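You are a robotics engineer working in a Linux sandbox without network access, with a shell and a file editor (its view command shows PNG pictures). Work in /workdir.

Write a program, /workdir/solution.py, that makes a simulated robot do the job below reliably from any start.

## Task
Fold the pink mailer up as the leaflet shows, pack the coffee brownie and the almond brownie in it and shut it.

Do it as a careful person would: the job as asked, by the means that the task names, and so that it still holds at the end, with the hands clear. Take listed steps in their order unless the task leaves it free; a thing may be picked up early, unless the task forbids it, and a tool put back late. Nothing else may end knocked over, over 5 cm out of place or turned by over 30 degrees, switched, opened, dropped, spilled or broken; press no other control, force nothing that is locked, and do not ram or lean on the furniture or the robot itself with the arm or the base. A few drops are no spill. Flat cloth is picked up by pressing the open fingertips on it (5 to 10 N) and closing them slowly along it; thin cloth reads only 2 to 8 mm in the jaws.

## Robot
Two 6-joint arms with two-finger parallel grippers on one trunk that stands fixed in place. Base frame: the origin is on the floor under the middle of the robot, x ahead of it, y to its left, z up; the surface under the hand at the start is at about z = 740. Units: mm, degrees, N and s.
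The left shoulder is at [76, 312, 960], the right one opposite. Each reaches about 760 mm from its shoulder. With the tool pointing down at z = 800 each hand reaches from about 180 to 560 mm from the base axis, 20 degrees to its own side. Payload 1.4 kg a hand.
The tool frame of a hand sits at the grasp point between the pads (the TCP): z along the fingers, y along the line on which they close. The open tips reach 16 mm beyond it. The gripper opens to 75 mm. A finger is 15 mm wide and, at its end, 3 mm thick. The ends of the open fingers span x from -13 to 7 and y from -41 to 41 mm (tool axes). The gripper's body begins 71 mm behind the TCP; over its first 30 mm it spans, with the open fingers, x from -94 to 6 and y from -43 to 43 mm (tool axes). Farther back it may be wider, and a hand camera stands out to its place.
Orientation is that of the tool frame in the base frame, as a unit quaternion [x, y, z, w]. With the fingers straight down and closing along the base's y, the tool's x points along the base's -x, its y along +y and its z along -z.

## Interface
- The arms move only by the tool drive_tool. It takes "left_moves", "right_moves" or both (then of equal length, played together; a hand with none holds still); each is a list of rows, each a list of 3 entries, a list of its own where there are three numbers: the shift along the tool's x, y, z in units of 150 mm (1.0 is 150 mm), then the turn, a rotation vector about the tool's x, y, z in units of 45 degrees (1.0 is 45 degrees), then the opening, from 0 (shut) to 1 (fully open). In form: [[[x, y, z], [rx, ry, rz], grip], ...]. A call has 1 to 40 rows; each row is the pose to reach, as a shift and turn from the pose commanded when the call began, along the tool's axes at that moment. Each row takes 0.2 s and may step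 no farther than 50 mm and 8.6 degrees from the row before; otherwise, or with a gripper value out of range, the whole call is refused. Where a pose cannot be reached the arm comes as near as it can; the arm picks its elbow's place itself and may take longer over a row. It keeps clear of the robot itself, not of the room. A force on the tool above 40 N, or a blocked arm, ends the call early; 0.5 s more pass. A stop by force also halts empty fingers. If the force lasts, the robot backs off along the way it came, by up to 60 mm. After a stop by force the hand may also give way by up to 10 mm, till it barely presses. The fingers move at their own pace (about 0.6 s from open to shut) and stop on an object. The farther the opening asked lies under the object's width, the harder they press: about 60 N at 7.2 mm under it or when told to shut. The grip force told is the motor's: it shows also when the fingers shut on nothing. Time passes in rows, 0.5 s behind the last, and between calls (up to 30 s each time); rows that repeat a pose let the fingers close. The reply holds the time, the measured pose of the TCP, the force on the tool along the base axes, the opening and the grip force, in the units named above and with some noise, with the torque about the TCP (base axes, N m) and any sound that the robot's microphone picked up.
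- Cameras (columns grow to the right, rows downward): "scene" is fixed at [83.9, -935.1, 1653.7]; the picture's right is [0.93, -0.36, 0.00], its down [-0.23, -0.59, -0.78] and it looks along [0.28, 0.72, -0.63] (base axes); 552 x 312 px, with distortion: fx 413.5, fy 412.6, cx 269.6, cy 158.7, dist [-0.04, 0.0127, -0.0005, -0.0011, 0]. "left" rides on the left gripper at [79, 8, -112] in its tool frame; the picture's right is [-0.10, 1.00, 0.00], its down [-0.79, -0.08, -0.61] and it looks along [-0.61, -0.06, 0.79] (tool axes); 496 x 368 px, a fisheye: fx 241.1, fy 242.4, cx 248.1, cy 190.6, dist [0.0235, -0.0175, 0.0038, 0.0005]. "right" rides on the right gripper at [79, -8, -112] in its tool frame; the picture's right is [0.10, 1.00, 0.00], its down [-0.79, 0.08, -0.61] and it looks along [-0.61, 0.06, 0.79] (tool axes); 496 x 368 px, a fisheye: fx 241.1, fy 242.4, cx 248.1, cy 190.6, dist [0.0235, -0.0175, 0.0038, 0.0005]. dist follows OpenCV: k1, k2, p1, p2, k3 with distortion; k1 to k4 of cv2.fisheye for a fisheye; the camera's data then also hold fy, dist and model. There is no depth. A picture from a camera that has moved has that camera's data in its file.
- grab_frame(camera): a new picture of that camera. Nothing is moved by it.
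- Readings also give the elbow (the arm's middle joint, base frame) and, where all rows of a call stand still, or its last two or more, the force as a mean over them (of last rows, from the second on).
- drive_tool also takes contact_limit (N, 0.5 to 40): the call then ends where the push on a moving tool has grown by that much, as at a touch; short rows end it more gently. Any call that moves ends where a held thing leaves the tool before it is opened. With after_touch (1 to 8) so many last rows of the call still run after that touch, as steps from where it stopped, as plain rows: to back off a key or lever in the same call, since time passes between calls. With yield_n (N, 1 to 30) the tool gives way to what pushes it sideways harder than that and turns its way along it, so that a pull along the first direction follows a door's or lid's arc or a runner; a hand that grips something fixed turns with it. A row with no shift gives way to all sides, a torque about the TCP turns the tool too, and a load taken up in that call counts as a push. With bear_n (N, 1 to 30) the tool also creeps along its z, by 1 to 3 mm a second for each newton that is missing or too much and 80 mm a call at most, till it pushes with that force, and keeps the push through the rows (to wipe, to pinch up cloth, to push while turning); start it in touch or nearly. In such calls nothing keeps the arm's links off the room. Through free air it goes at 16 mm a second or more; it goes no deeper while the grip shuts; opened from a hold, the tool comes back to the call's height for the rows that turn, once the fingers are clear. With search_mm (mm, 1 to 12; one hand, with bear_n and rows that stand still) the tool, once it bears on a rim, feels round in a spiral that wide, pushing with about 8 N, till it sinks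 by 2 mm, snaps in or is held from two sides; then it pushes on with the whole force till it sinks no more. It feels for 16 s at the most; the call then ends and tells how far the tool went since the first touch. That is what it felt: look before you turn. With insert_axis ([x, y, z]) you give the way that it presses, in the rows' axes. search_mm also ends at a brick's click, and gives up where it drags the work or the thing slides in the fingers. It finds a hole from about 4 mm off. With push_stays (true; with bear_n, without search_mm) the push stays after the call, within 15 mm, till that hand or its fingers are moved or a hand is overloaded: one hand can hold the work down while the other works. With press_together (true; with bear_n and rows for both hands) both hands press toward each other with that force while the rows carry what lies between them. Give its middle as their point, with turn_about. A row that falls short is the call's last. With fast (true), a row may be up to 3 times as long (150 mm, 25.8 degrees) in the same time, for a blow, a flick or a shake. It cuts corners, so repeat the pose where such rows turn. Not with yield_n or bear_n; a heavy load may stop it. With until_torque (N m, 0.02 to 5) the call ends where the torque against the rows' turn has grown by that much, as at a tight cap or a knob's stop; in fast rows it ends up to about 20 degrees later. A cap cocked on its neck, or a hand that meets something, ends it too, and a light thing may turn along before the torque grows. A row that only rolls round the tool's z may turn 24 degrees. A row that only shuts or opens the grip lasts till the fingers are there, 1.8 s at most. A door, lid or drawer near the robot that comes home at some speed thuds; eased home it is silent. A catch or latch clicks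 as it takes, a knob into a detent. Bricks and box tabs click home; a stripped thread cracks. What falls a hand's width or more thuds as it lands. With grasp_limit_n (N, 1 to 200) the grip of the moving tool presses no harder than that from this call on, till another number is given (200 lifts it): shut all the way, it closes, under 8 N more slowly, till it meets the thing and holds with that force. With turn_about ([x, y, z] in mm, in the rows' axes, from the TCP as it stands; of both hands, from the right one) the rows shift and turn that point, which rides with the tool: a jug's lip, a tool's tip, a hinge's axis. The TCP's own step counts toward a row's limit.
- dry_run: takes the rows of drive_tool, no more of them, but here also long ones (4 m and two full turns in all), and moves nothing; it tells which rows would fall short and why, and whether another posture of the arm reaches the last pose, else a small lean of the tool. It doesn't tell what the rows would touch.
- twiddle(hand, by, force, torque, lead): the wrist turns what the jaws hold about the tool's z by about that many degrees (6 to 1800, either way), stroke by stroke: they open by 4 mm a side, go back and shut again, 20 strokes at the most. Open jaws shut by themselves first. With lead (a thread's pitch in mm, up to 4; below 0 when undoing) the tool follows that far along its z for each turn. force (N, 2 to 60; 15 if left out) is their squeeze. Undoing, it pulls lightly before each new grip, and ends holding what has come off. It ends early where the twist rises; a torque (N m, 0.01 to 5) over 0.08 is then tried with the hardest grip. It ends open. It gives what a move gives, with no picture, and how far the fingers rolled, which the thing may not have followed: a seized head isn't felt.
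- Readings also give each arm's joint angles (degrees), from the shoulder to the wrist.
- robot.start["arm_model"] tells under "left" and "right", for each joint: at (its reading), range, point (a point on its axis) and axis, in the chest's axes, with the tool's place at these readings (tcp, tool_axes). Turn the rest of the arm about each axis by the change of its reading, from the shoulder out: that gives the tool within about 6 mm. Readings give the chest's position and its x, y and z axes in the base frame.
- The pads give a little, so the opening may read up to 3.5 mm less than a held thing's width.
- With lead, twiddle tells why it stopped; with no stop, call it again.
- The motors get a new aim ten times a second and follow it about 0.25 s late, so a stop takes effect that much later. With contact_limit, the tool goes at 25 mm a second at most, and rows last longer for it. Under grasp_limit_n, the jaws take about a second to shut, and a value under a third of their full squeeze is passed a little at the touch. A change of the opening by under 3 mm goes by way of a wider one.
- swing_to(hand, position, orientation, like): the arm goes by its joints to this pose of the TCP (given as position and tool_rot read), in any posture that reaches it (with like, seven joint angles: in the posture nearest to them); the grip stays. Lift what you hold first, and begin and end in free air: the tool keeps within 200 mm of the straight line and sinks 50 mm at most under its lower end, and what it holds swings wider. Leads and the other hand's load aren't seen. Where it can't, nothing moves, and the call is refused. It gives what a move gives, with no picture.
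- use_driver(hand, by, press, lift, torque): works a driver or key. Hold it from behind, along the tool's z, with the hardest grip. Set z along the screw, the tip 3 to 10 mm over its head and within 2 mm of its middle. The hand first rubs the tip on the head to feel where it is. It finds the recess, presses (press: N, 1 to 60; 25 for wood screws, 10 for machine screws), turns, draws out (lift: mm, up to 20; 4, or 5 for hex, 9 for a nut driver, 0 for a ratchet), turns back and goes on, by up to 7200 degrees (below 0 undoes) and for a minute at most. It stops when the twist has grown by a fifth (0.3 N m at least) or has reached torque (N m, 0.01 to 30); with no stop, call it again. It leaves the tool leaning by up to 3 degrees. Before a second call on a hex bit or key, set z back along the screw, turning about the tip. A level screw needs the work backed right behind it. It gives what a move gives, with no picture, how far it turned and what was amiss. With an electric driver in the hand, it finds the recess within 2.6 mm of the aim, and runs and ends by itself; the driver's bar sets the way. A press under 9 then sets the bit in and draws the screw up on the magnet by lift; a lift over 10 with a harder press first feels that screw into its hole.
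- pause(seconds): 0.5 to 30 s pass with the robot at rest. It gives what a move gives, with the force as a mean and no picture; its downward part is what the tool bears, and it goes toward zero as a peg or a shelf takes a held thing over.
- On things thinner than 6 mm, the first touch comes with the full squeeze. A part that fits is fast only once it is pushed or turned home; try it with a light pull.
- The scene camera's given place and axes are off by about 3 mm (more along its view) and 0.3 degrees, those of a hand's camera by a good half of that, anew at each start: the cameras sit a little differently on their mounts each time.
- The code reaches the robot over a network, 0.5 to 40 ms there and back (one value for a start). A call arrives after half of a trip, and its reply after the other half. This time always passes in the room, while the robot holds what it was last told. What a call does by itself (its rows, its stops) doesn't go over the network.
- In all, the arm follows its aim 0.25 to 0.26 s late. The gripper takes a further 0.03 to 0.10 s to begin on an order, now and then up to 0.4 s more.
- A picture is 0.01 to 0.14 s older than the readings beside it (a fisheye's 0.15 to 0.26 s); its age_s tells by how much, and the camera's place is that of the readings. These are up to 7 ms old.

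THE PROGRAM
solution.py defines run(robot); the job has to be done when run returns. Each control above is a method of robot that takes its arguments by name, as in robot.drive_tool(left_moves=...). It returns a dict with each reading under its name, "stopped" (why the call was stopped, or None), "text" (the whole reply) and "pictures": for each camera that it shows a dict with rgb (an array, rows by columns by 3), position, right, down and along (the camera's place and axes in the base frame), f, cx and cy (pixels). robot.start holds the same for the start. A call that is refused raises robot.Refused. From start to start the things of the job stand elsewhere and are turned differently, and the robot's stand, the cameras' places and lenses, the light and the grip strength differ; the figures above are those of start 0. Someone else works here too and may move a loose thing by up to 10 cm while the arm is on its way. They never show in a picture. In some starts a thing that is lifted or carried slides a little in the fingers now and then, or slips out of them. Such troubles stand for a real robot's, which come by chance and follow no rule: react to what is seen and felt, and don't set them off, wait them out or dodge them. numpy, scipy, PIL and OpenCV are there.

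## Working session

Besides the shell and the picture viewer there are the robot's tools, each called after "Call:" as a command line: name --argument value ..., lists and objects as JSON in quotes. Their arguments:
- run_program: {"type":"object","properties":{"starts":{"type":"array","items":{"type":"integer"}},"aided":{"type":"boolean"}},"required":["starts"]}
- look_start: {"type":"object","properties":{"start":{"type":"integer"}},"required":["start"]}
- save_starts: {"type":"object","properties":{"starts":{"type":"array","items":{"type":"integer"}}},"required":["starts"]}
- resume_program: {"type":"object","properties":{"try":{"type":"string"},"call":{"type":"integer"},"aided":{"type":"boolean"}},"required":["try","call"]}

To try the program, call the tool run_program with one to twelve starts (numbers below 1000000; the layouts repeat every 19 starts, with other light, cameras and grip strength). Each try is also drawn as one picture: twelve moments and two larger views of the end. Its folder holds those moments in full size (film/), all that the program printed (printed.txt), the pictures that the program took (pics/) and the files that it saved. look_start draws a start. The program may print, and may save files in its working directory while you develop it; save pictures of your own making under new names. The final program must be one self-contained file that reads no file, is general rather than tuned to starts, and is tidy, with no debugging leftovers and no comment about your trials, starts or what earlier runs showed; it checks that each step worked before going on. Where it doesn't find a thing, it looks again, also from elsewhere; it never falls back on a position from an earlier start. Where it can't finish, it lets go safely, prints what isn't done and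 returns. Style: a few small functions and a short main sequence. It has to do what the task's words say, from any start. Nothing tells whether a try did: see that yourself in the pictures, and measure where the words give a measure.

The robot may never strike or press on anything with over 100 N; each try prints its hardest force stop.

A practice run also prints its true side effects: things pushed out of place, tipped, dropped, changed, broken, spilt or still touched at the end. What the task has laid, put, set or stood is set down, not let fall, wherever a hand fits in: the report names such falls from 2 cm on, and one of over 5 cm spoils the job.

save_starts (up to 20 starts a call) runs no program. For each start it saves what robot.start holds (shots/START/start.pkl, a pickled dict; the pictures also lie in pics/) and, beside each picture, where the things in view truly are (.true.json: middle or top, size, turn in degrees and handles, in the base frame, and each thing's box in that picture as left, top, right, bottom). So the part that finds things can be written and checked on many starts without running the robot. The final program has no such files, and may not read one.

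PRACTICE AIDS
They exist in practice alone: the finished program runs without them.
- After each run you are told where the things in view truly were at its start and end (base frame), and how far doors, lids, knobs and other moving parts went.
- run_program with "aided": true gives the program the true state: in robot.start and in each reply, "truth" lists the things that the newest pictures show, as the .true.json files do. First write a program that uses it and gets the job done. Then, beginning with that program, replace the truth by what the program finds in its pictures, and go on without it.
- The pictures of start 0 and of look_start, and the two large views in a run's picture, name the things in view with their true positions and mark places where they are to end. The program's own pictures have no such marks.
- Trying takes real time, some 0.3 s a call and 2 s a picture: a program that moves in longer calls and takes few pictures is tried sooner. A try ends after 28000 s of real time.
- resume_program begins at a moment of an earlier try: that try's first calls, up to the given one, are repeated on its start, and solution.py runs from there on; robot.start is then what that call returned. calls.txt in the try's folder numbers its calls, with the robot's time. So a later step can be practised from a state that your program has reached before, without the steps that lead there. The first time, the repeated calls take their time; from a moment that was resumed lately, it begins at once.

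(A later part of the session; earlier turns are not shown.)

```bash
cd /workdir; ls; ls dev; wc -l dev/p*.py
```

```text
dev
geo_truth.py
old
pics
runs
shots
sim
solution.py
start0
v
a_balls.py
a_err.py
a_fric.py
a_grip.py
a_ident.py
a_outl.py
a_views.py
balls.py
bot0.py
cam.py
chain.py
draw.py
dry.py
e1.py
e10.py
e11.py
e12.py
e13.py
e14.py
e15.py
e16.py
e17.py
e18.py
e19.py
e2.py
e20.py
e21.py
e22.py
e23.py
e24.py
e25.py
e3.py
e4.py
e5.py
e6.py
e7.py
e8.py
e9.py
e_ident.py
e_views.py
f.sh
g.sh
geo.py
harness.py
kin.py
last.sh
loc.py
log.sh
mk.py
mont.py
old_p6.txt
old_p7.txt
old_seat.txt
outl0.py
p1_math.py
p2_arm.py
p3_cam.py
p4_model.py
p5_see.py
p6_moves.py
p6z_look.py
p7_fold.py
p8_pack.py
p9_lid.py
p9z_main.py
pics.py
rect0.py
sim.py
spheres.py
t_arm.py
util.py
   99 dev/p1_math.py
  301 dev/p2_arm.py
   48 dev/p3_cam.py
   79 dev/p4_model.py
  164 dev/p5_see.py
   62 dev/p6_moves.py
  129 dev/p6z_look.py
  211 dev/p7_fold.py
  130 dev/p8_pack.py
   92 dev/p9_lid.py
  109 dev/p9z_main.py
   13 dev/pics.py
 1437 total
```

```bash
cd /workdir; cat dev/p1_math.py dev/p2_arm.py
```

```text
"""Folds the mailer blank into a box, packs both brownies and shuts the lid. Units: mm, degrees, N."""
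import re
from contextlib import suppress

import cv2
import numpy as np
from scipy.spatial.transform import Rotation

X, Y, Z = np.eye(3)


class NotDone(Exception):
    """A step of the job could not be finished."""


class Bumped(NotDone):
    """A force cut a move short."""


# ---------------------------------------------------------------- poses

def unit(v):
    v = np.asarray(v, float)
    return v / np.linalg.norm(v)


def sin(degrees):
    return np.sin(np.radians(degrees))


def cos(degrees):
    return np.cos(np.radians(degrees))


def heading(v):
    return np.degrees(np.arctan2(v[1], v[0]))


def wrap(degrees):
    return (degrees + 180) % 360 - 180


def turn(vector):
    """The rotation matrix of a rotation vector."""
    return cv2.Rodrigues(np.radians(np.asarray(vector, float)))[0]


def turn_of(R):
    return Rotation.from_matrix(R).as_rotvec(degrees=True)


def pose(p=(0, 0, 0), R=None):
    T = np.eye(4)
    T[:3, 3] = p
    if R is not None:
        T[:3, :3] = R
    return T


def nudge(x):
    return pose(x[:3], turn(x[3:6]))


def inv(T):
    return pose(-T[:3, :3].T @ T[:3, 3], T[:3, :3].T)


def apply(T, p):
    return np.asarray(p, float) @ T[:3, :3].T + T[:3, 3]


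def hinge(point, vector):
    R = turn(vector)
    return pose(np.asarray(point, float) - R @ np.asarray(point, float), R)


def apart(A, B):
    """The shift and the turn that lead from pose A to pose B."""
    return np.r_[B[:3, 3] - A[:3, 3], turn_of(B[:3, :3] @ A[:3, :3].T)]


def between(A, B, share):
    d = share * apart(A, B)
    return pose(A[:3, 3] + d[:3], turn(d[3:]) @ A[:3, :3])


def facing(along, camera):
    """The tool's orientation with the fingers along one direction and the camera's side towards another."""
    z = unit(along)
    x = unit(np.asarray(camera, float) - z * np.dot(camera, z))
    return np.column_stack([x, np.cross(z, x), z])


def slopes(function, x, step=0.01):
    """A function's value and its derivatives."""
    value = function(x)
    return value, np.array([(function(x + step * e) - value) / step for e in np.eye(len(x))]).T


# ---------------------------------------------------------------- arms

SHOULDER, UPPER, FORE, CRANK, WRIST = 20.0, 264.0, 252.25, 13.772, 73.8
WRIST_IN_TOOL = np.array([-44.0, 0.0, -166.55])
TIP = np.array([0.0, 0.0, 16.0])
LOW = np.array([-148, -88, 2, -88, 2, -118]) + 3.0
HIGH = np.array([173, 118, 175, 88, 178, 118]) - 3.0
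FRICTION = np.array([0.25, 0.95, 0.75, 0.55, 0.55, 0.55])
STIFFNESS = np.array([80, 80, 80, 10, 10, 10]) * 1000 * np.pi / 180
ERROR_SPREAD = np.r_[[2.5] * 6, 15, 15, 5, 0.7, 0.7, 0.7, 1.2, 1.2, 1.2, 0.2, 0.2, 0.2, 0.3, 0.3, 0.3, [0.15] * 6]
FLIP = np.diag([-1.0, 1.0, -1.0])
ROBOT = pose([0, 0, 741.5], turn(Z * -90))


def loads(q):
    """The shares of their greatest weight that the three pitch joints bear."""
    hand = 1.7 * sin(q[1] + q[2] + q[3])
    fore = hand + 5.2 * sin(q[1] + q[2] - CRANK)
    return np.array([(fore + 8.5 * sin(q[1])) / 12, fore / 6, hand / 1.7])


class Arm:
    """One arm: its kinematics, the errors of its readings and what it was last told."""

    def __init__(self, start, name):
        self.name, self.side = name, 1 if name == "right" else -1
        chest = pose(start["chest position"], Rotation.from_matrix(np.array(start["chest axes"]).T).as_matrix())
        self.base = chest @ pose([60, -300 * self.side, 0])
        self.mirror = np.diag([1.0, self.side, 1.0, 1.0])
        self.error = np.zeros(len(ERROR_SPREAD))
        self.sights = []
        self.lead, self.drag, self.push, self.grip = np.zeros(6), np.zeros((2, 6)), np.zeros(3), 1.0
        self.command, self.mount, self.point = None, None, TIP
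        self.read(start)
        self.q = self.angles.copy()

    def read(self, reply):
        self.reading = pose(reply[self.name + "_position"], Rotation.from_quat(reply[self.name + "_tool_rot"]).as_matrix())
        self.angles = self.inverse(self.reading)
        self.gap = reply[self.name + "_finger_gap"]
        self.force = np.array(reply[self.name + "_contact_force"])

    def rest(self):
        self.command, self.q, self.lead, self.push = self.reading, self.angles, np.zeros(6), np.zeros(3)

    def forward(self, q):
        pitch, fore = q[1] + q[2] + q[3] - 180, q[1] + q[2] - CRANK
        out = SHOULDER + UPPER * sin(q[1]) + FORE * sin(fore) - WRIST * sin(pitch)
        up = UPPER * cos(q[1]) + FORE * cos(fore) - WRIST * cos(pitch)
        R = turn(Z * q[0]) @ turn(Y * pitch) @ turn(X * (90 - q[4])) @ turn(Z * -q[5]) @ FLIP
        T = pose(np.array([out * cos(q[0]), out * sin(q[0]), up]) - R @ WRIST_IN_TOOL, R)
        return self.base @ self.mirror @ T @ self.mirror

    def inverse(self, T):
        """The joint angles for a pose as it is read; they may lie beyond the limits."""
        T = self.mirror @ inv(self.base) @ T @ self.mirror
        wrist = apply(T, WRIST_IN_TOOL)
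        swing = heading(wrist)
        M = turn(Z * -swing) @ T[:3, :3] @ FLIP
        pitch, lean = np.degrees([np.arctan2(M[0, 2], M[2, 2]), np.arcsin(np.clip(-M[1, 2], -1, 1))])
        out = np.hypot(*wrist[:2]) - SHOULDER + WRIST * sin(pitch)
        up = wrist[2] + WRIST * cos(pitch)
        bend = np.degrees(np.arccos(np.clip((out ** 2 + up ** 2 - UPPER ** 2 - FORE ** 2) / (2 * UPPER * FORE), -1, 1)))
        raised = heading([up, out]) - heading([UPPER + FORE * cos(bend), FORE * sin(bend)])
        elbow = bend + CRANK
        return np.array([swing, raised, elbow, pitch + 180 - raised - elbow, 90 - lean, -heading([M[1, 1], M[1, 0]])])

    def slack(self, q, lead, error):
        return error[:6] + np.r_[0, error[18:21] * loads(q), 0, 0] + error[21:27] * lead

    def truly(self, q, lead=None, error=None):
        """Where the tool really is when the joints read q."""
        error = self.error if error is None else error
        slack = self.slack(q, self.lead if lead is None else lead, error)
        return self.base @ nudge(error[6:12]) @ inv(self.base) @ self.forward(q + slack)

    def joints_for(self, T):
        """The readings at which the tool really is at this pose."""
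        q = self.inverse(self.base @ inv(nudge(self.error[6:12])) @ inv(self.base) @ T)
        return q - self.slack(q, self.lead, self.error)

    def room(self, T):
        """By how many degrees the joints stay within their limits at this pose."""
        q = self.joints_for(T)
        return min((q - LOW).min(), (HIGH - q).min(), q[2] - CRANK - 8)

    @property
    def aim(self):
        return self.truly(self.q)

    @property
    def place(self):
        return self.truly(self.angles)

    def felt(self):
        """The force with which the tool pushes, by how far it has stayed behind its aim."""
        J = slopes(lambda q: apply(self.forward(q), self.point), self.q)[1]
        give = J @ np.diag(180 / np.pi / STIFFNESS) @ J.T
        return self.push + np.linalg.solve(give, apply(self.aim, self.point) - apply(self.place, self.point))

    def camera_pose(self, q, lead, error):
        return self.truly(q, lead, error) @ self.mount @ nudge(error[12:18])

    def calibrate(self, seen, spread):
        """Fits the errors of the readings to the camera poses that were seen, if this new one agrees with the others."""
        def misfit(x):
            rows = [weight @ apart(np.eye(4), inv(T) @ self.camera_pose(q, lead, x)) for q, lead, T, weight in sights]
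            return np.concatenate(rows + [x / ERROR_SPREAD])

        sights, error = self.sights + [(self.angles, self.lead, seen, np.linalg.cholesky(np.linalg.inv(spread)).T)], self.error
        for _ in range(3):
            value, J = slopes(misfit, error)
            error = error - np.linalg.lstsq(J, value, rcond=None)[0]
        self.misfit = (misfit(error) ** 2).sum()
        if self.misfit < 30 + 20 * len(sights):
            self.sights, self.error = sights, error

    def row(self, q, grip, push, point):
        """The next commanded pose: it leads the joints by their friction and by the force that is asked."""
        self.lead = np.clip(self.lead + (q - self.q) / 0.15, -1, 1)
        self.q, self.grip, self.push, self.point = q, grip, push, point
        told = q + self.lead * FRICTION * np.r_[1, 0.6 + 0.7 * loads(q)[0], 1, 1, 1, 1]
        told = told + (self.drag[0] * (1 - self.lead) + self.drag[1] * (1 + self.lead)) / 2
        if push.any():
            told = told + slopes(lambda a: apply(self.forward(a), point), q)[1].T @ push * 180 / np.pi / STIFFNESS
        return self.forward(np.clip(told, LOW - 2, HIGH + 2))

    def learn(self, moved):
        """Takes what is left of a free move as friction, and leads each joint towards its aim again."""
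        short = self.q - self.angles
        for j in np.flatnonzero((moved * self.lead > 0.1) | (short * self.lead > 0.1)):
            if abs(self.lead[j]) > 0.9:
                way = int(self.lead[j] > 0)
                self.drag[way, j] = np.clip(self.drag[way, j] + 0.8 * short[j], -1, 1)
        self.lead = np.where(abs(short) > 0.2, np.sign(short), self.lead)


def spot(p, lean=(0, 0), camera=-90):
    """A fingertip's pose: its place, how far the hand leans towards x and y, and the heading of the camera's side."""
    along = -np.r_[np.tan(np.radians(lean)), 1]
    return pose(p, facing(along, [cos(camera), sin(camera), 0]))


class Path:
    """The rows of one arm, from where it was last sent.

    They are given as poses of a point of the tool in a frame whose x points to the arm's own side.
    """

    def __init__(self, arm, frame=ROBOT, tip=TIP):
        self.arm, self.rows, self.q, self.grip = arm, [], arm.q, arm.grip
        self.frame, self.tool = frame @ np.diag([arm.side, 1, 1, 1]), pose(-np.asarray(tip, float)) @ arm.mirror
        self.T, self.push = self.local(arm.aim), arm.push @ self.frame[:3, :3]

    def local(self, T):
        return inv(self.frame) @ T @ inv(self.tool)

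    def joints(self, T):
        return self.arm.joints_for(self.frame @ T @ self.tool)

    def add(self, q):
        self.q = np.clip(q, LOW, HIGH)
        self.rows.append((self.q, self.grip, self.frame[:3, :3] @ self.push, inv(self.tool)[:3, 3]))

    def to(self, goal=None, pace=30.0, push=None, rows=1):
        """A straight move, at so many mm a row, while the force at the point changes to the one given."""
        start, first = self.T, self.push
        goal = start if goal is None else goal
        push = first if push is None else np.asarray(push, float)
        d = apart(start, goal)
        n = int(np.ceil(max(rows, np.linalg.norm(d[:3]) / pace, np.linalg.norm(d[3:]) / min(6, pace / 2.5),
                            np.linalg.norm(push - first) / 3) - 1e-6))
        for i in range(1, n + 1):
            self.push = first + (push - first) * i / n
            self.add(self.joints(between(start, goal, i / n)))
        self.T = goal
        return self

    def by(self, shift, **how):
        return self.to(pose(shift) @ self.T, **how)

    def swing(self, goal):
        """A move by the joints, which never sinks under its lower end."""
        first, last = self.q, np.clip(self.joints(goal), LOW, HIGH)
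        trail = [self.arm.truly(first + (last - first) * s) for s in np.linspace(0, 1, 9)]
        steps = np.array([apart(a, b) for a, b in zip(trail, trail[1:])]).reshape(8, 2, 3)
        n = int(8 * (np.linalg.norm(steps, axis=2) / [34, 6]).max()) + 1
        for i in range(1, n + 1):
            T = self.local(self.arm.truly(first + (last - first) * i / n))
            T[2, 3] = max(T[2, 3], min(self.T[2, 3], goal[2, 3]))
            self.add(self.joints(T))
        self.T = goal
        return self

    def jaws(self, gap, rows=0):
        self.grip = float(np.clip(gap / 75, 0, 1))
        return self.wait(rows)

    def wait(self, rows):
        for _ in range(rows):
            self.add(self.q)
        return self


class Hands:
    """Both arms, the calls that move them, and what is known of the things on the table."""

    def __init__(self, robot):
        self.robot, self.heard = robot, ""
        self.both = self.left, self.right = Arm(robot.start, "left"), Arm(robot.start, "right")
        self.box, self.angles, self.brownies, self.far = None, dict.fromkeys(PANELS, 0), {}, None

    def path(self, arm, tip=TIP):
        return Path(arm, self.box, tip)

    def other(self, arm):
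        return self.left if arm is self.right else self.right

    def nearest(self, p):
        return self.right if p[1] < 0 else self.left

    def heed(self, reply):
        self.reply = reply
        self.heard += " ".join(re.findall("heard: (.*)", reply["text"]))
        for arm in self.both:
            arm.read(reply)

    def anchor(self, arm):
        """Sends an arm to where it is, so that its commanded pose is known again."""
        arm.command = arm.reading
        self.heed(self.robot.swing_to(hand=arm.name, position=arm.command[:3, 3].tolist(),
                                      orientation=Rotation.from_matrix(arm.command[:3, :3]).as_quat().tolist()))

    def send(self, rows, **options):
        """Drives through the first of these poses in one call; gives the ones that are left."""
        arms, steps = list(rows[0]), []
        for arm in arms:
            if arm.command is None:
                self.anchor(arm)
        last = {arm: arm.command for arm in arms}
        for row in rows:
            n = int((np.linalg.norm([apart(last[arm], row[arm][0]).reshape(2, 3) for arm in arms], axis=2) / [47, 7]).max()) + 1
            steps += [{arm: (between(last[arm], row[arm][0], k / n), row[arm][1]) for arm in arms} for k in range(1, n + 1)]
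            last = {arm: row[arm][0] for arm in arms}
        moves, count = {arm.name + "_moves": [] for arm in arms}, 0
        while count < min(40, len(steps)) and all(not m or np.linalg.norm(m[-1][1]) < 2.3 for m in moves.values()):
            for arm, (T, grip) in steps[count].items():
                D = inv(arm.command) @ T
                moves[arm.name + "_moves"].append([(D[:3, 3] / 150).tolist(), (turn_of(D[:3, :3]) / 45).tolist(), grip])
            count += 1
        self.heed(self.robot.drive_tool(**moves, **options))
        stopped = self.reply["stopped"] or ""
        unheld = re.search(r"row (\d+).*left the tool", stopped)
        if unheld:
            idle = {arm: (arm.command, arm.grip) for arm in self.both if arm.command is not None}
            for arm in self.both:
                arm.command = arm.reading
            return [{**idle, **row} for row in steps[min(int(unheld[1]), len(steps) - 1):]]
        if stopped:
            for arm in self.both:
                arm.rest()
            raise Bumped(stopped)
        for arm in arms:
            arm.command = None if "out of reach" in self.reply["text"] else steps[count - 1][arm][0]
        return steps[count:]

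    def play(self, *paths, **options):
        """Runs the paths side by side."""
        count = max(len(path.rows) for path in paths)
        for path in paths:
            path.wait(count - len(path.rows))
        rows = [{path.arm: (path.arm.row(*path.rows[i]), path.rows[i][1]) for path in paths} for i in range(count)]
        while rows:
            rows = self.send(rows, **options)

    def place(self, *paths, within=1.5):
        """Runs free moves and corrects their ends by the readings."""
        for _ in range(4):
            before = [path.arm.angles for path in paths]
            self.play(*[path.wait(2) for path in paths])
            off = [path.arm for path in paths if np.linalg.norm(apart(path.arm.place, path.arm.aim)[:3]) > within]
            for path, angles in zip(paths, before):
                lead = path.arm.lead
                path.arm.learn(path.arm.angles - angles)
                if path.arm not in off:
                    path.arm.lead = lead
            if not off:
                break
            paths = [Path(arm) for arm in off]

    def look(self, arm=None):
        """A picture from an arm's camera, with the pose at which it really is; else from the scene camera."""
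        name = arm.name if arm else "scene"
        self.heed(self.robot.grab_frame(camera=name))
        camera = Camera(self.reply["pictures"][name])
        if arm:
            arm.mount = inv(arm.reading) @ camera.pose
            camera.pose = arm.camera_pose(arm.angles, arm.lead, arm.error)
        return camera
```

```bash
cd /workdir; cat dev/p3_cam.py dev/p4_model.py dev/p5_see.py
```

```text
# ---------------------------------------------------------------- cameras

class Camera:
    """A picture with its lens, its pose (x right, y down, z along the view) and the colours that matter."""

    def __init__(self, picture):
        self.focal = np.array([picture["f"], picture.get("fy", picture["f"])], float)
        self.centre = np.array([picture["cx"], picture["cy"]], float)
        self.dist = np.array(picture.get("dist", np.zeros(5)), float)
        self.fisheye = picture.get("model") == "fisheye"
        axes = np.column_stack([picture["right"], picture["down"], picture["along"]])
        self.pose = pose(picture["position"], Rotation.from_matrix(axes).as_matrix())
        rgb = cv2.GaussianBlur(np.float32(picture["rgb"]), (0, 0), 0.7)
        red, green, blue = cv2.split(np.log(rgb + 12))
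        self.lit = np.clip((rgb.max(2) / np.float32(np.percentile(rgb.max(2), 90)) - 0.27) / 0.15, 0, 1)
        self.light, self.pink, self.yellow = green, red + blue - 2 * green, green - blue
        wood = (self.lit > 0.9) & (self.yellow > np.percentile(self.yellow[self.lit > 0.9], 75))
        self.pink -= np.median(self.pink[wood])
        self.yellow -= np.median(self.yellow[wood])
        glare = np.clip((rgb[..., 0] - 235) / 15, 0, 1)
        self.card = np.clip((self.pink + 0.1 * glare - 0.27) / 0.1, -1, 1) * self.lit

    def pixels(self, p):
        """Pixels of points given in the camera's own frame."""
        k, r = self.dist, np.hypot(p[..., 0], p[..., 1]) + 1e-9
        theta = np.minimum(np.arctan2(r, p[..., 2]), 1.4 if self.fisheye else 1.1)
        if self.fisheye:
            t2 = theta ** 2
            xy = p[..., :2] * (theta * (1 + t2 * (k[0] + t2 * (k[1] + t2 * (k[2] + t2 * k[3])))) / r)[..., None]
        else:
            x, y, r2 = p[..., 0] * np.tan(theta) / r, p[..., 1] * np.tan(theta) / r, np.tan(theta) ** 2
            g = 1 + r2 * (k[0] + r2 * (k[1] + r2 * k[4]))
            xy = np.stack([x * g + 2 * k[2] * x * y + k[3] * (r2 + 2 * x * x),
                           y * g + 2 * k[3] * x * y + k[2] * (r2 + 2 * y * y)], -1)
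        return xy * self.focal + self.centre

    def project(self, points):
        return self.pixels(apply(inv(self.pose), points))

    def plan(self, image, xs, ys, level):
        """An image as seen from above, a row for each y."""
        return sample(image, self.project(np.dstack([*np.meshgrid(xs, ys), np.full((len(ys), len(xs)), level)])))


def sample(image, pixels):
    return cv2.remap(np.float32(image), np.float32(pixels), None, cv2.INTER_LINEAR)


# ---------------------------------------------------------------- the mailer
# Its frame: x to the right, y towards the lid, z up, from the middle of the floor's card.

TABLE, CARD = 740.0, 3.0
SIDE, END, HEIGHT = 98.3, 61.5, 63.0
EAR, RIM, INNER, LID, WING = 94.8, 161.5, 168.1, 244.2, 87.0


def mirrored(half):
    return half + [(-x, y) for x, y in half[::-1]]


def panels():
    """Each panel's parent, a point and the axis of its crease, and its outline in the flat blank."""
    notch = [(0, -114.8), (7.1, -117.5), (10.5, -124.5)]
    parts = {"floor": (None, None, None, mirrored([(SIDE, -END), (SIDE, END)])),
             "front": ("floor", (0, -END), -X, mirrored(notch + [(EAR, -124.5), (EAR, -END)])),
             "back": ("floor", (0, END), X, mirrored([(EAR, END), (EAR, END + HEIGHT)])),
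             "lid": ("back", (0, END + HEIGHT), X, mirrored([(WING, END + HEIGHT), (WING, LID)])),
             "tuck": ("lid", (0, LID), X, mirrored([(82.8, LID), (82.8, 284), (77, 295), (67, 301)]))}
    ear = [(EAR, 64), (153.2, 64), (153.2, 107.5), (128, 121.2), (EAR, 123.5)]
    wing = [(WING, 126), (107.5, 132.8), (126.3, 152), (141.7, 176.5), (141.7, 220), (WING, 238)]
    inner = [(INNER, 59.3), (230.4, 56.8), (230.4, 44), (233.2, 43), (233.2, 22), (230.4, 21)]
    for s in (1, -1):
        def part(parent, x, outline, flip=1):
            return parent, (s * x, 0), -s * Y, [(s * u, flip * v) for u, v in outline][::s * flip]

        parts["front ear", s] = part("front", EAR, ear, -1)
        parts["back ear", s] = part("back", EAR, ear)
        parts["wing", s] = part("lid", WING, wing)
        parts["outer", s] = part("floor", SIDE, [(SIDE, -END), (RIM, -END), (RIM, END), (SIDE, END)])
        parts["rim", s] = part(("outer", s), RIM, [(RIM, -59.6), (INNER, -59.3), (INNER, 59.3), (RIM, 59.6)])
        parts["inner", s] = part(("rim", s), INNER, [(u, -v) for u, v in inner] + inner[::-1])
    return parts


PANELS = panels()


def folded(name, angles):
    """Takes points of a panel from the flat blank to where these angles put them."""
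    parent, point, axis, _ = PANELS[name]
    if parent is None:
        return np.eye(4)
    return folded(parent, angles) @ hinge((*point, 0), axis * angles.get(name, 0))


def border(name, step):
    """Points all round a panel of the flat blank, and the outward directions there."""
    corners = np.pad(PANELS[name][3], ((0, 0), (0, 1)))
    return np.array([(a + (b - a) * share, unit(np.cross(b - a, Z))) for a, b in zip(corners, np.roll(corners, -1, 0)) if (a != b).any()
                     for share in np.linspace(0, 1, int(np.linalg.norm(b - a) / step) + 1, endpoint=False)]).transpose(1, 0, 2)


def cut_edge():
    """Points along the flat blank's outer edge, and the outward directions there."""
    def on_card(p):
        return any(cv2.pointPolygonTest(np.float32(outline), tuple(p[:2]), False) >= 0 for *_, outline in PANELS.values())

    return np.array([(p + Z * CARD / 2, out) for name in PANELS for p, out in zip(*border(name, 3))
                     if not (on_card(p + out) or on_card(p + 5 * out))]).transpose(1, 0, 2)


BORDERS = {name: border(name, 30)[0] for name in PANELS}
OUTLINE, OUTWARD = cut_edge()


def shape(box, angles):
    """The borders of all panels in the base frame."""
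    poses = {None: box}
    for name, (parent, point, axis, _) in PANELS.items():
        poses[name] = poses[parent] @ hinge((*point, 0), axis * angles.get(name, 0)) if parent else box
    return [apply(poses[name], BORDERS[name]) for name in PANELS]


def lying(x, y, yaw):
    return pose([x, y, TABLE + CARD / 2], turn(Z * yaw))


# ---------------------------------------------------------------- seeing

def stencil(outlines, yaw, step):
    """A kernel that averages a plan view over these outlines."""
    half = int(max(np.linalg.norm(outline, axis=1).max() for outline in outlines) / step) + 2
    kernel = np.zeros((2 * half + 1, 2 * half + 1), np.uint8)
    for outline in outlines:
        cv2.fillPoly(kernel, [np.int32(16 * (outline @ turn(Z * yaw)[:2, :2].T / step + half))], 1, cv2.LINE_8, 4)
    return np.float32(kernel / kernel.sum())


def best_match(rate, xs, ys, yaws):
    """The best of the marks that a function gives for each yaw to all places of a plan view, and its pose."""
    marks = np.array([rate(yaw) for yaw in yaws])
    k, j, i = np.unravel_index(marks.argmax(), marks.shape)
    return marks.max(), lying(xs[i], ys[j], yaws[k])


def find_blank(camera):
    """The flat blank's rough pose, or None."""
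    xs, ys = np.arange(-100, 900, 8), np.arange(-700, 700, 8)
    plan, outlines = camera.plan(camera.card, xs, ys, TABLE + CARD), [points[:, :2] for points in BORDERS.values()]
    mark, box = best_match(lambda yaw: cv2.filter2D(plan, -1, stencil(outlines, yaw, 8)), xs, ys, np.arange(0, 360, 4))
    return box if mark > 0.55 else None


def find_leaflet(camera, box):
    """The x at which the bare table ends beyond the flat blank."""
    xs, ys = np.arange(box[0, 3], 1000, 2), np.arange(-100, 101, 10)
    other = camera.plan(camera.pink - camera.yellow > 0.22, xs, ys, TABLE)
    blank_end = apply(box, OUTLINE)[:, 0].max()
    other[:, xs < blank_end] = 0
    other[:, -40:] = 1
    lasting = cv2.blur(other, (30, 1), anchor=(0, 0))
    return np.percentile(xs[((other > 0.5) & (lasting > 0.8)).argmax(1)], 30)


def rectangle(left, right, low, high):
    return np.array([(left, low), (right, low), (right, high), (left, high)])


WRAPPER = rectangle(-50, 50, -18, 18)
AROUND = [rectangle(-50, 50, 22, 30), rectangle(-50, 50, -30, -22), rectangle(55, 63, -18, 18), rectangle(-63, -55, -18, 18)]


def find_brownie(camera, name, near, reach, far):
    """A brownie's pose within reach of a place: where its wrapper stands out on all four sides. None if nowhere."""
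    if name == "almond":
        colour = np.clip(-0.4 * camera.yellow - 0.7 * camera.pink, -0.1, 0.4)
    else:
        colour = 0.6 * camera.light - camera.yellow - 3 * np.maximum(abs(camera.pink - 0.08) - 0.14, 0)
    bare = (camera.lit > 0.9) & (camera.yellow > -0.2) & (abs(camera.pink) < 0.15)

    def search(near, reach, step, yaws):
        def mean(image, outline, yaw):
            return cv2.filter2D(image, -1, stencil([outline], yaw, step))

        def rate(yaw):
            sides = [mean(around, side, yaw) for side in AROUND]
            return mean(inside, WRAPPER, yaw) - 0.7 * np.max(sides, 0) - 0.3 * np.mean(sides, 0) - unlikely

        xs, ys = (np.arange(middle - reach - 70, middle + reach + 71, step) for middle in near[:2])
        plan, wood, card = (camera.plan(image, xs, ys, TABLE + 19) for image in (colour, bare, camera.card > 0.5))
        weighted, wood, card = (cv2.blur(image, (180 // step, 180 // step)) for image in (plan * wood, wood, card))
        around = np.maximum(plan, weighted / (wood + 1e-3) - 0.08)
        inside = cv2.morphologyEx(plan, cv2.MORPH_CLOSE, np.ones((10 // step | 1,) * 2))
        unlikely = 2 * np.maximum(0.5 - wood - card, 0) + (xs > far - 45) + (np.hypot(xs - near[0], ys[:, None] - near[1]) > reach)
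        return best_match(rate, xs, ys, yaws)

    _, found = search(near, reach, 3, np.arange(0, 180, 10))
    mark, found = search(found[:, 3], 9, 1, heading(found[:, 0]) + np.arange(-9, 10, 1.5))
    note(name, 'mark', round(float(mark), 2))
    return found if mark > (0.14 if camera.fisheye else 0.09) else None


def silhouette(camera, borders):
    mask = np.zeros(camera.card.shape, np.uint8)
    pixels = np.int32(16 * camera.project(np.vstack(borders)))
    for part in np.split(pixels, np.cumsum([len(points) for points in borders[:-1]])):
        cv2.fillPoly(mask, [part], 1, cv2.LINE_8, 4)
    return mask


def climb(rate, x, moves, steps):
    """Goes uphill along these moves, in ever finer steps."""
    best = rate(x)
    for step in steps:
        before = None
        while best != before:
            before = best
            for move in [sign * step * move for move in moves for sign in (1, -1)]:
                while (mark := rate(x + move)) > best:
                    best, x = mark, x + move
    return x


def fit_mailer(cameras, box, angles, unsure=()):
    """The mailer's pose and angles whose silhouettes cover the most pink, and how well they do.

    Angles that are not flat are refined; those that are unsure are tried over their whole range.
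    """
    names = [name for name in PANELS if angles[name] or name in unsure]
    first = np.array([*box[:2, 3], heading(box[:, 0]), *[angles[name] for name in names]], float)
    moves = dict(zip(["x", "y", "yaw", *names], np.diag([1, 1, 0.5] + [1.5] * len(names))))
    if "back" in moves and "lid" in moves:
        moves["slant"] = moves["back"] - moves["lid"]

    def masks(x):
        borders = shape(lying(*x[:3]), dict(zip(names, x[3:])))
        return [silhouette(camera, borders) for camera in cameras]

    def rate(x):
        covered = sum(cv2.mean(camera.card, mask)[0] * cv2.countNonZero(mask) for camera, mask in zip(cameras, masks(x)))
        return covered - 3 * np.abs(x - first)[3:].sum()

    x = first
    for _ in range(2):
        x = climb(rate, x, list(moves.values())[:3], (16, 4))
        for name in unsure:
            x = max([x] + [x + moves[name] / 1.5 * (angle - x[3 + names.index(name)]) for angle in range(0, 121, 6)], key=rate)
    x = climb(rate, x, moves.values(), (4, 2, 1, 0.5))
    inside = np.concatenate([camera.card[mask > 0] for camera, mask in zip(cameras, masks(x))])
    return lying(*x[:3]), {**angles, **dict(zip(names, x[3:]))}, inside.sum() / max(abs(inside).sum(), 2000)


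def find_edges(camera, points, outward, reach):
    """Where the pink ends, near these points of the camera's frame: pixels, and which were found."""
    px = camera.pixels(points)
    normal = camera.pixels(points + outward) - px
    normal /= np.linalg.norm(normal, axis=1)[:, None] + 1e-9
    d = np.arange(-reach - 3, reach + 3.01, 0.5)
    line = px[:, None] + d[None, :, None] * normal[:, None]
    pink, lit = sample(camera.pink, line), sample(camera.lit, line)
    fall = (pink[:, 4:-8] - pink[:, 8:-4]) * (np.minimum(lit[:, :-12], lit[:, 12:]) > 0.5)
    k, i = fall[:, 1:-1].argmax(1) + 1, np.arange(len(px))
    a, b, c = fall[i, k - 1], fall[i, k], fall[i, k + 1]
    shift = d[6:-6][k] + 0.25 * np.clip((a - c) / (a - 2 * b + c - 1e-9), -2, 2)
    return px + shift[:, None] * normal, b > 0.12


def fit_blank(camera, seen):
    """The flat blank's pose in the camera's frame and its covariance; None where too few edges agree."""
    def covered(x):
        spots = apply(nudge(x) @ seen, OUTLINE - 8 * OUTWARD)
        return sample(camera.card, camera.pixels(spots)[:, None]).sum() - 0.1 * (x[3:] ** 2).sum()

    seen = nudge(climb(covered, np.zeros(6), np.diag([3, 3, 0, 1, 1, 1]), (4, 2, 1))) @ seen
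    along = np.cross(Z, OUTWARD)
    for reach in (20, 14, 8, 4, 3):
        points = apply(seen, OUTLINE)
        tangent = camera.pixels(points + along @ seen[:3, :3].T) - camera.pixels(points)
        target, found = find_edges(camera, points, OUTWARD @ seen[:3, :3].T, reach)
        normal = (tangent[:, ::-1] * [1, -1] / (np.linalg.norm(tangent, axis=1)[:, None] + 1e-9))[found]
        for _ in range(5):
            miss, J = slopes(lambda x: ((camera.pixels(apply(nudge(x) @ seen, OUTLINE[found])) - target[found]) * normal).sum(1), np.zeros(6))
            weight = 1 / (1 + (miss / (0.3 + reach / 8)) ** 2)
            firm = (J.T * weight) @ J + np.diag([1, 1, 1, 10, 10, 10]) * (0.3 if reach > 10 else 1e-3)
            seen = nudge(-np.linalg.solve(firm, (J.T * weight) @ miss)) @ seen
    note('edges', (abs(miss) < 0.8).sum(), 'of', found.sum())
    if (abs(miss) < 0.8).sum() < max(200, 0.7 * found.sum()):
        return None
    return seen, 8 * np.linalg.inv(firm) + np.diag([0.4, 0.4, 0.4, 0.1, 0.1, 0.1]) ** 2
```

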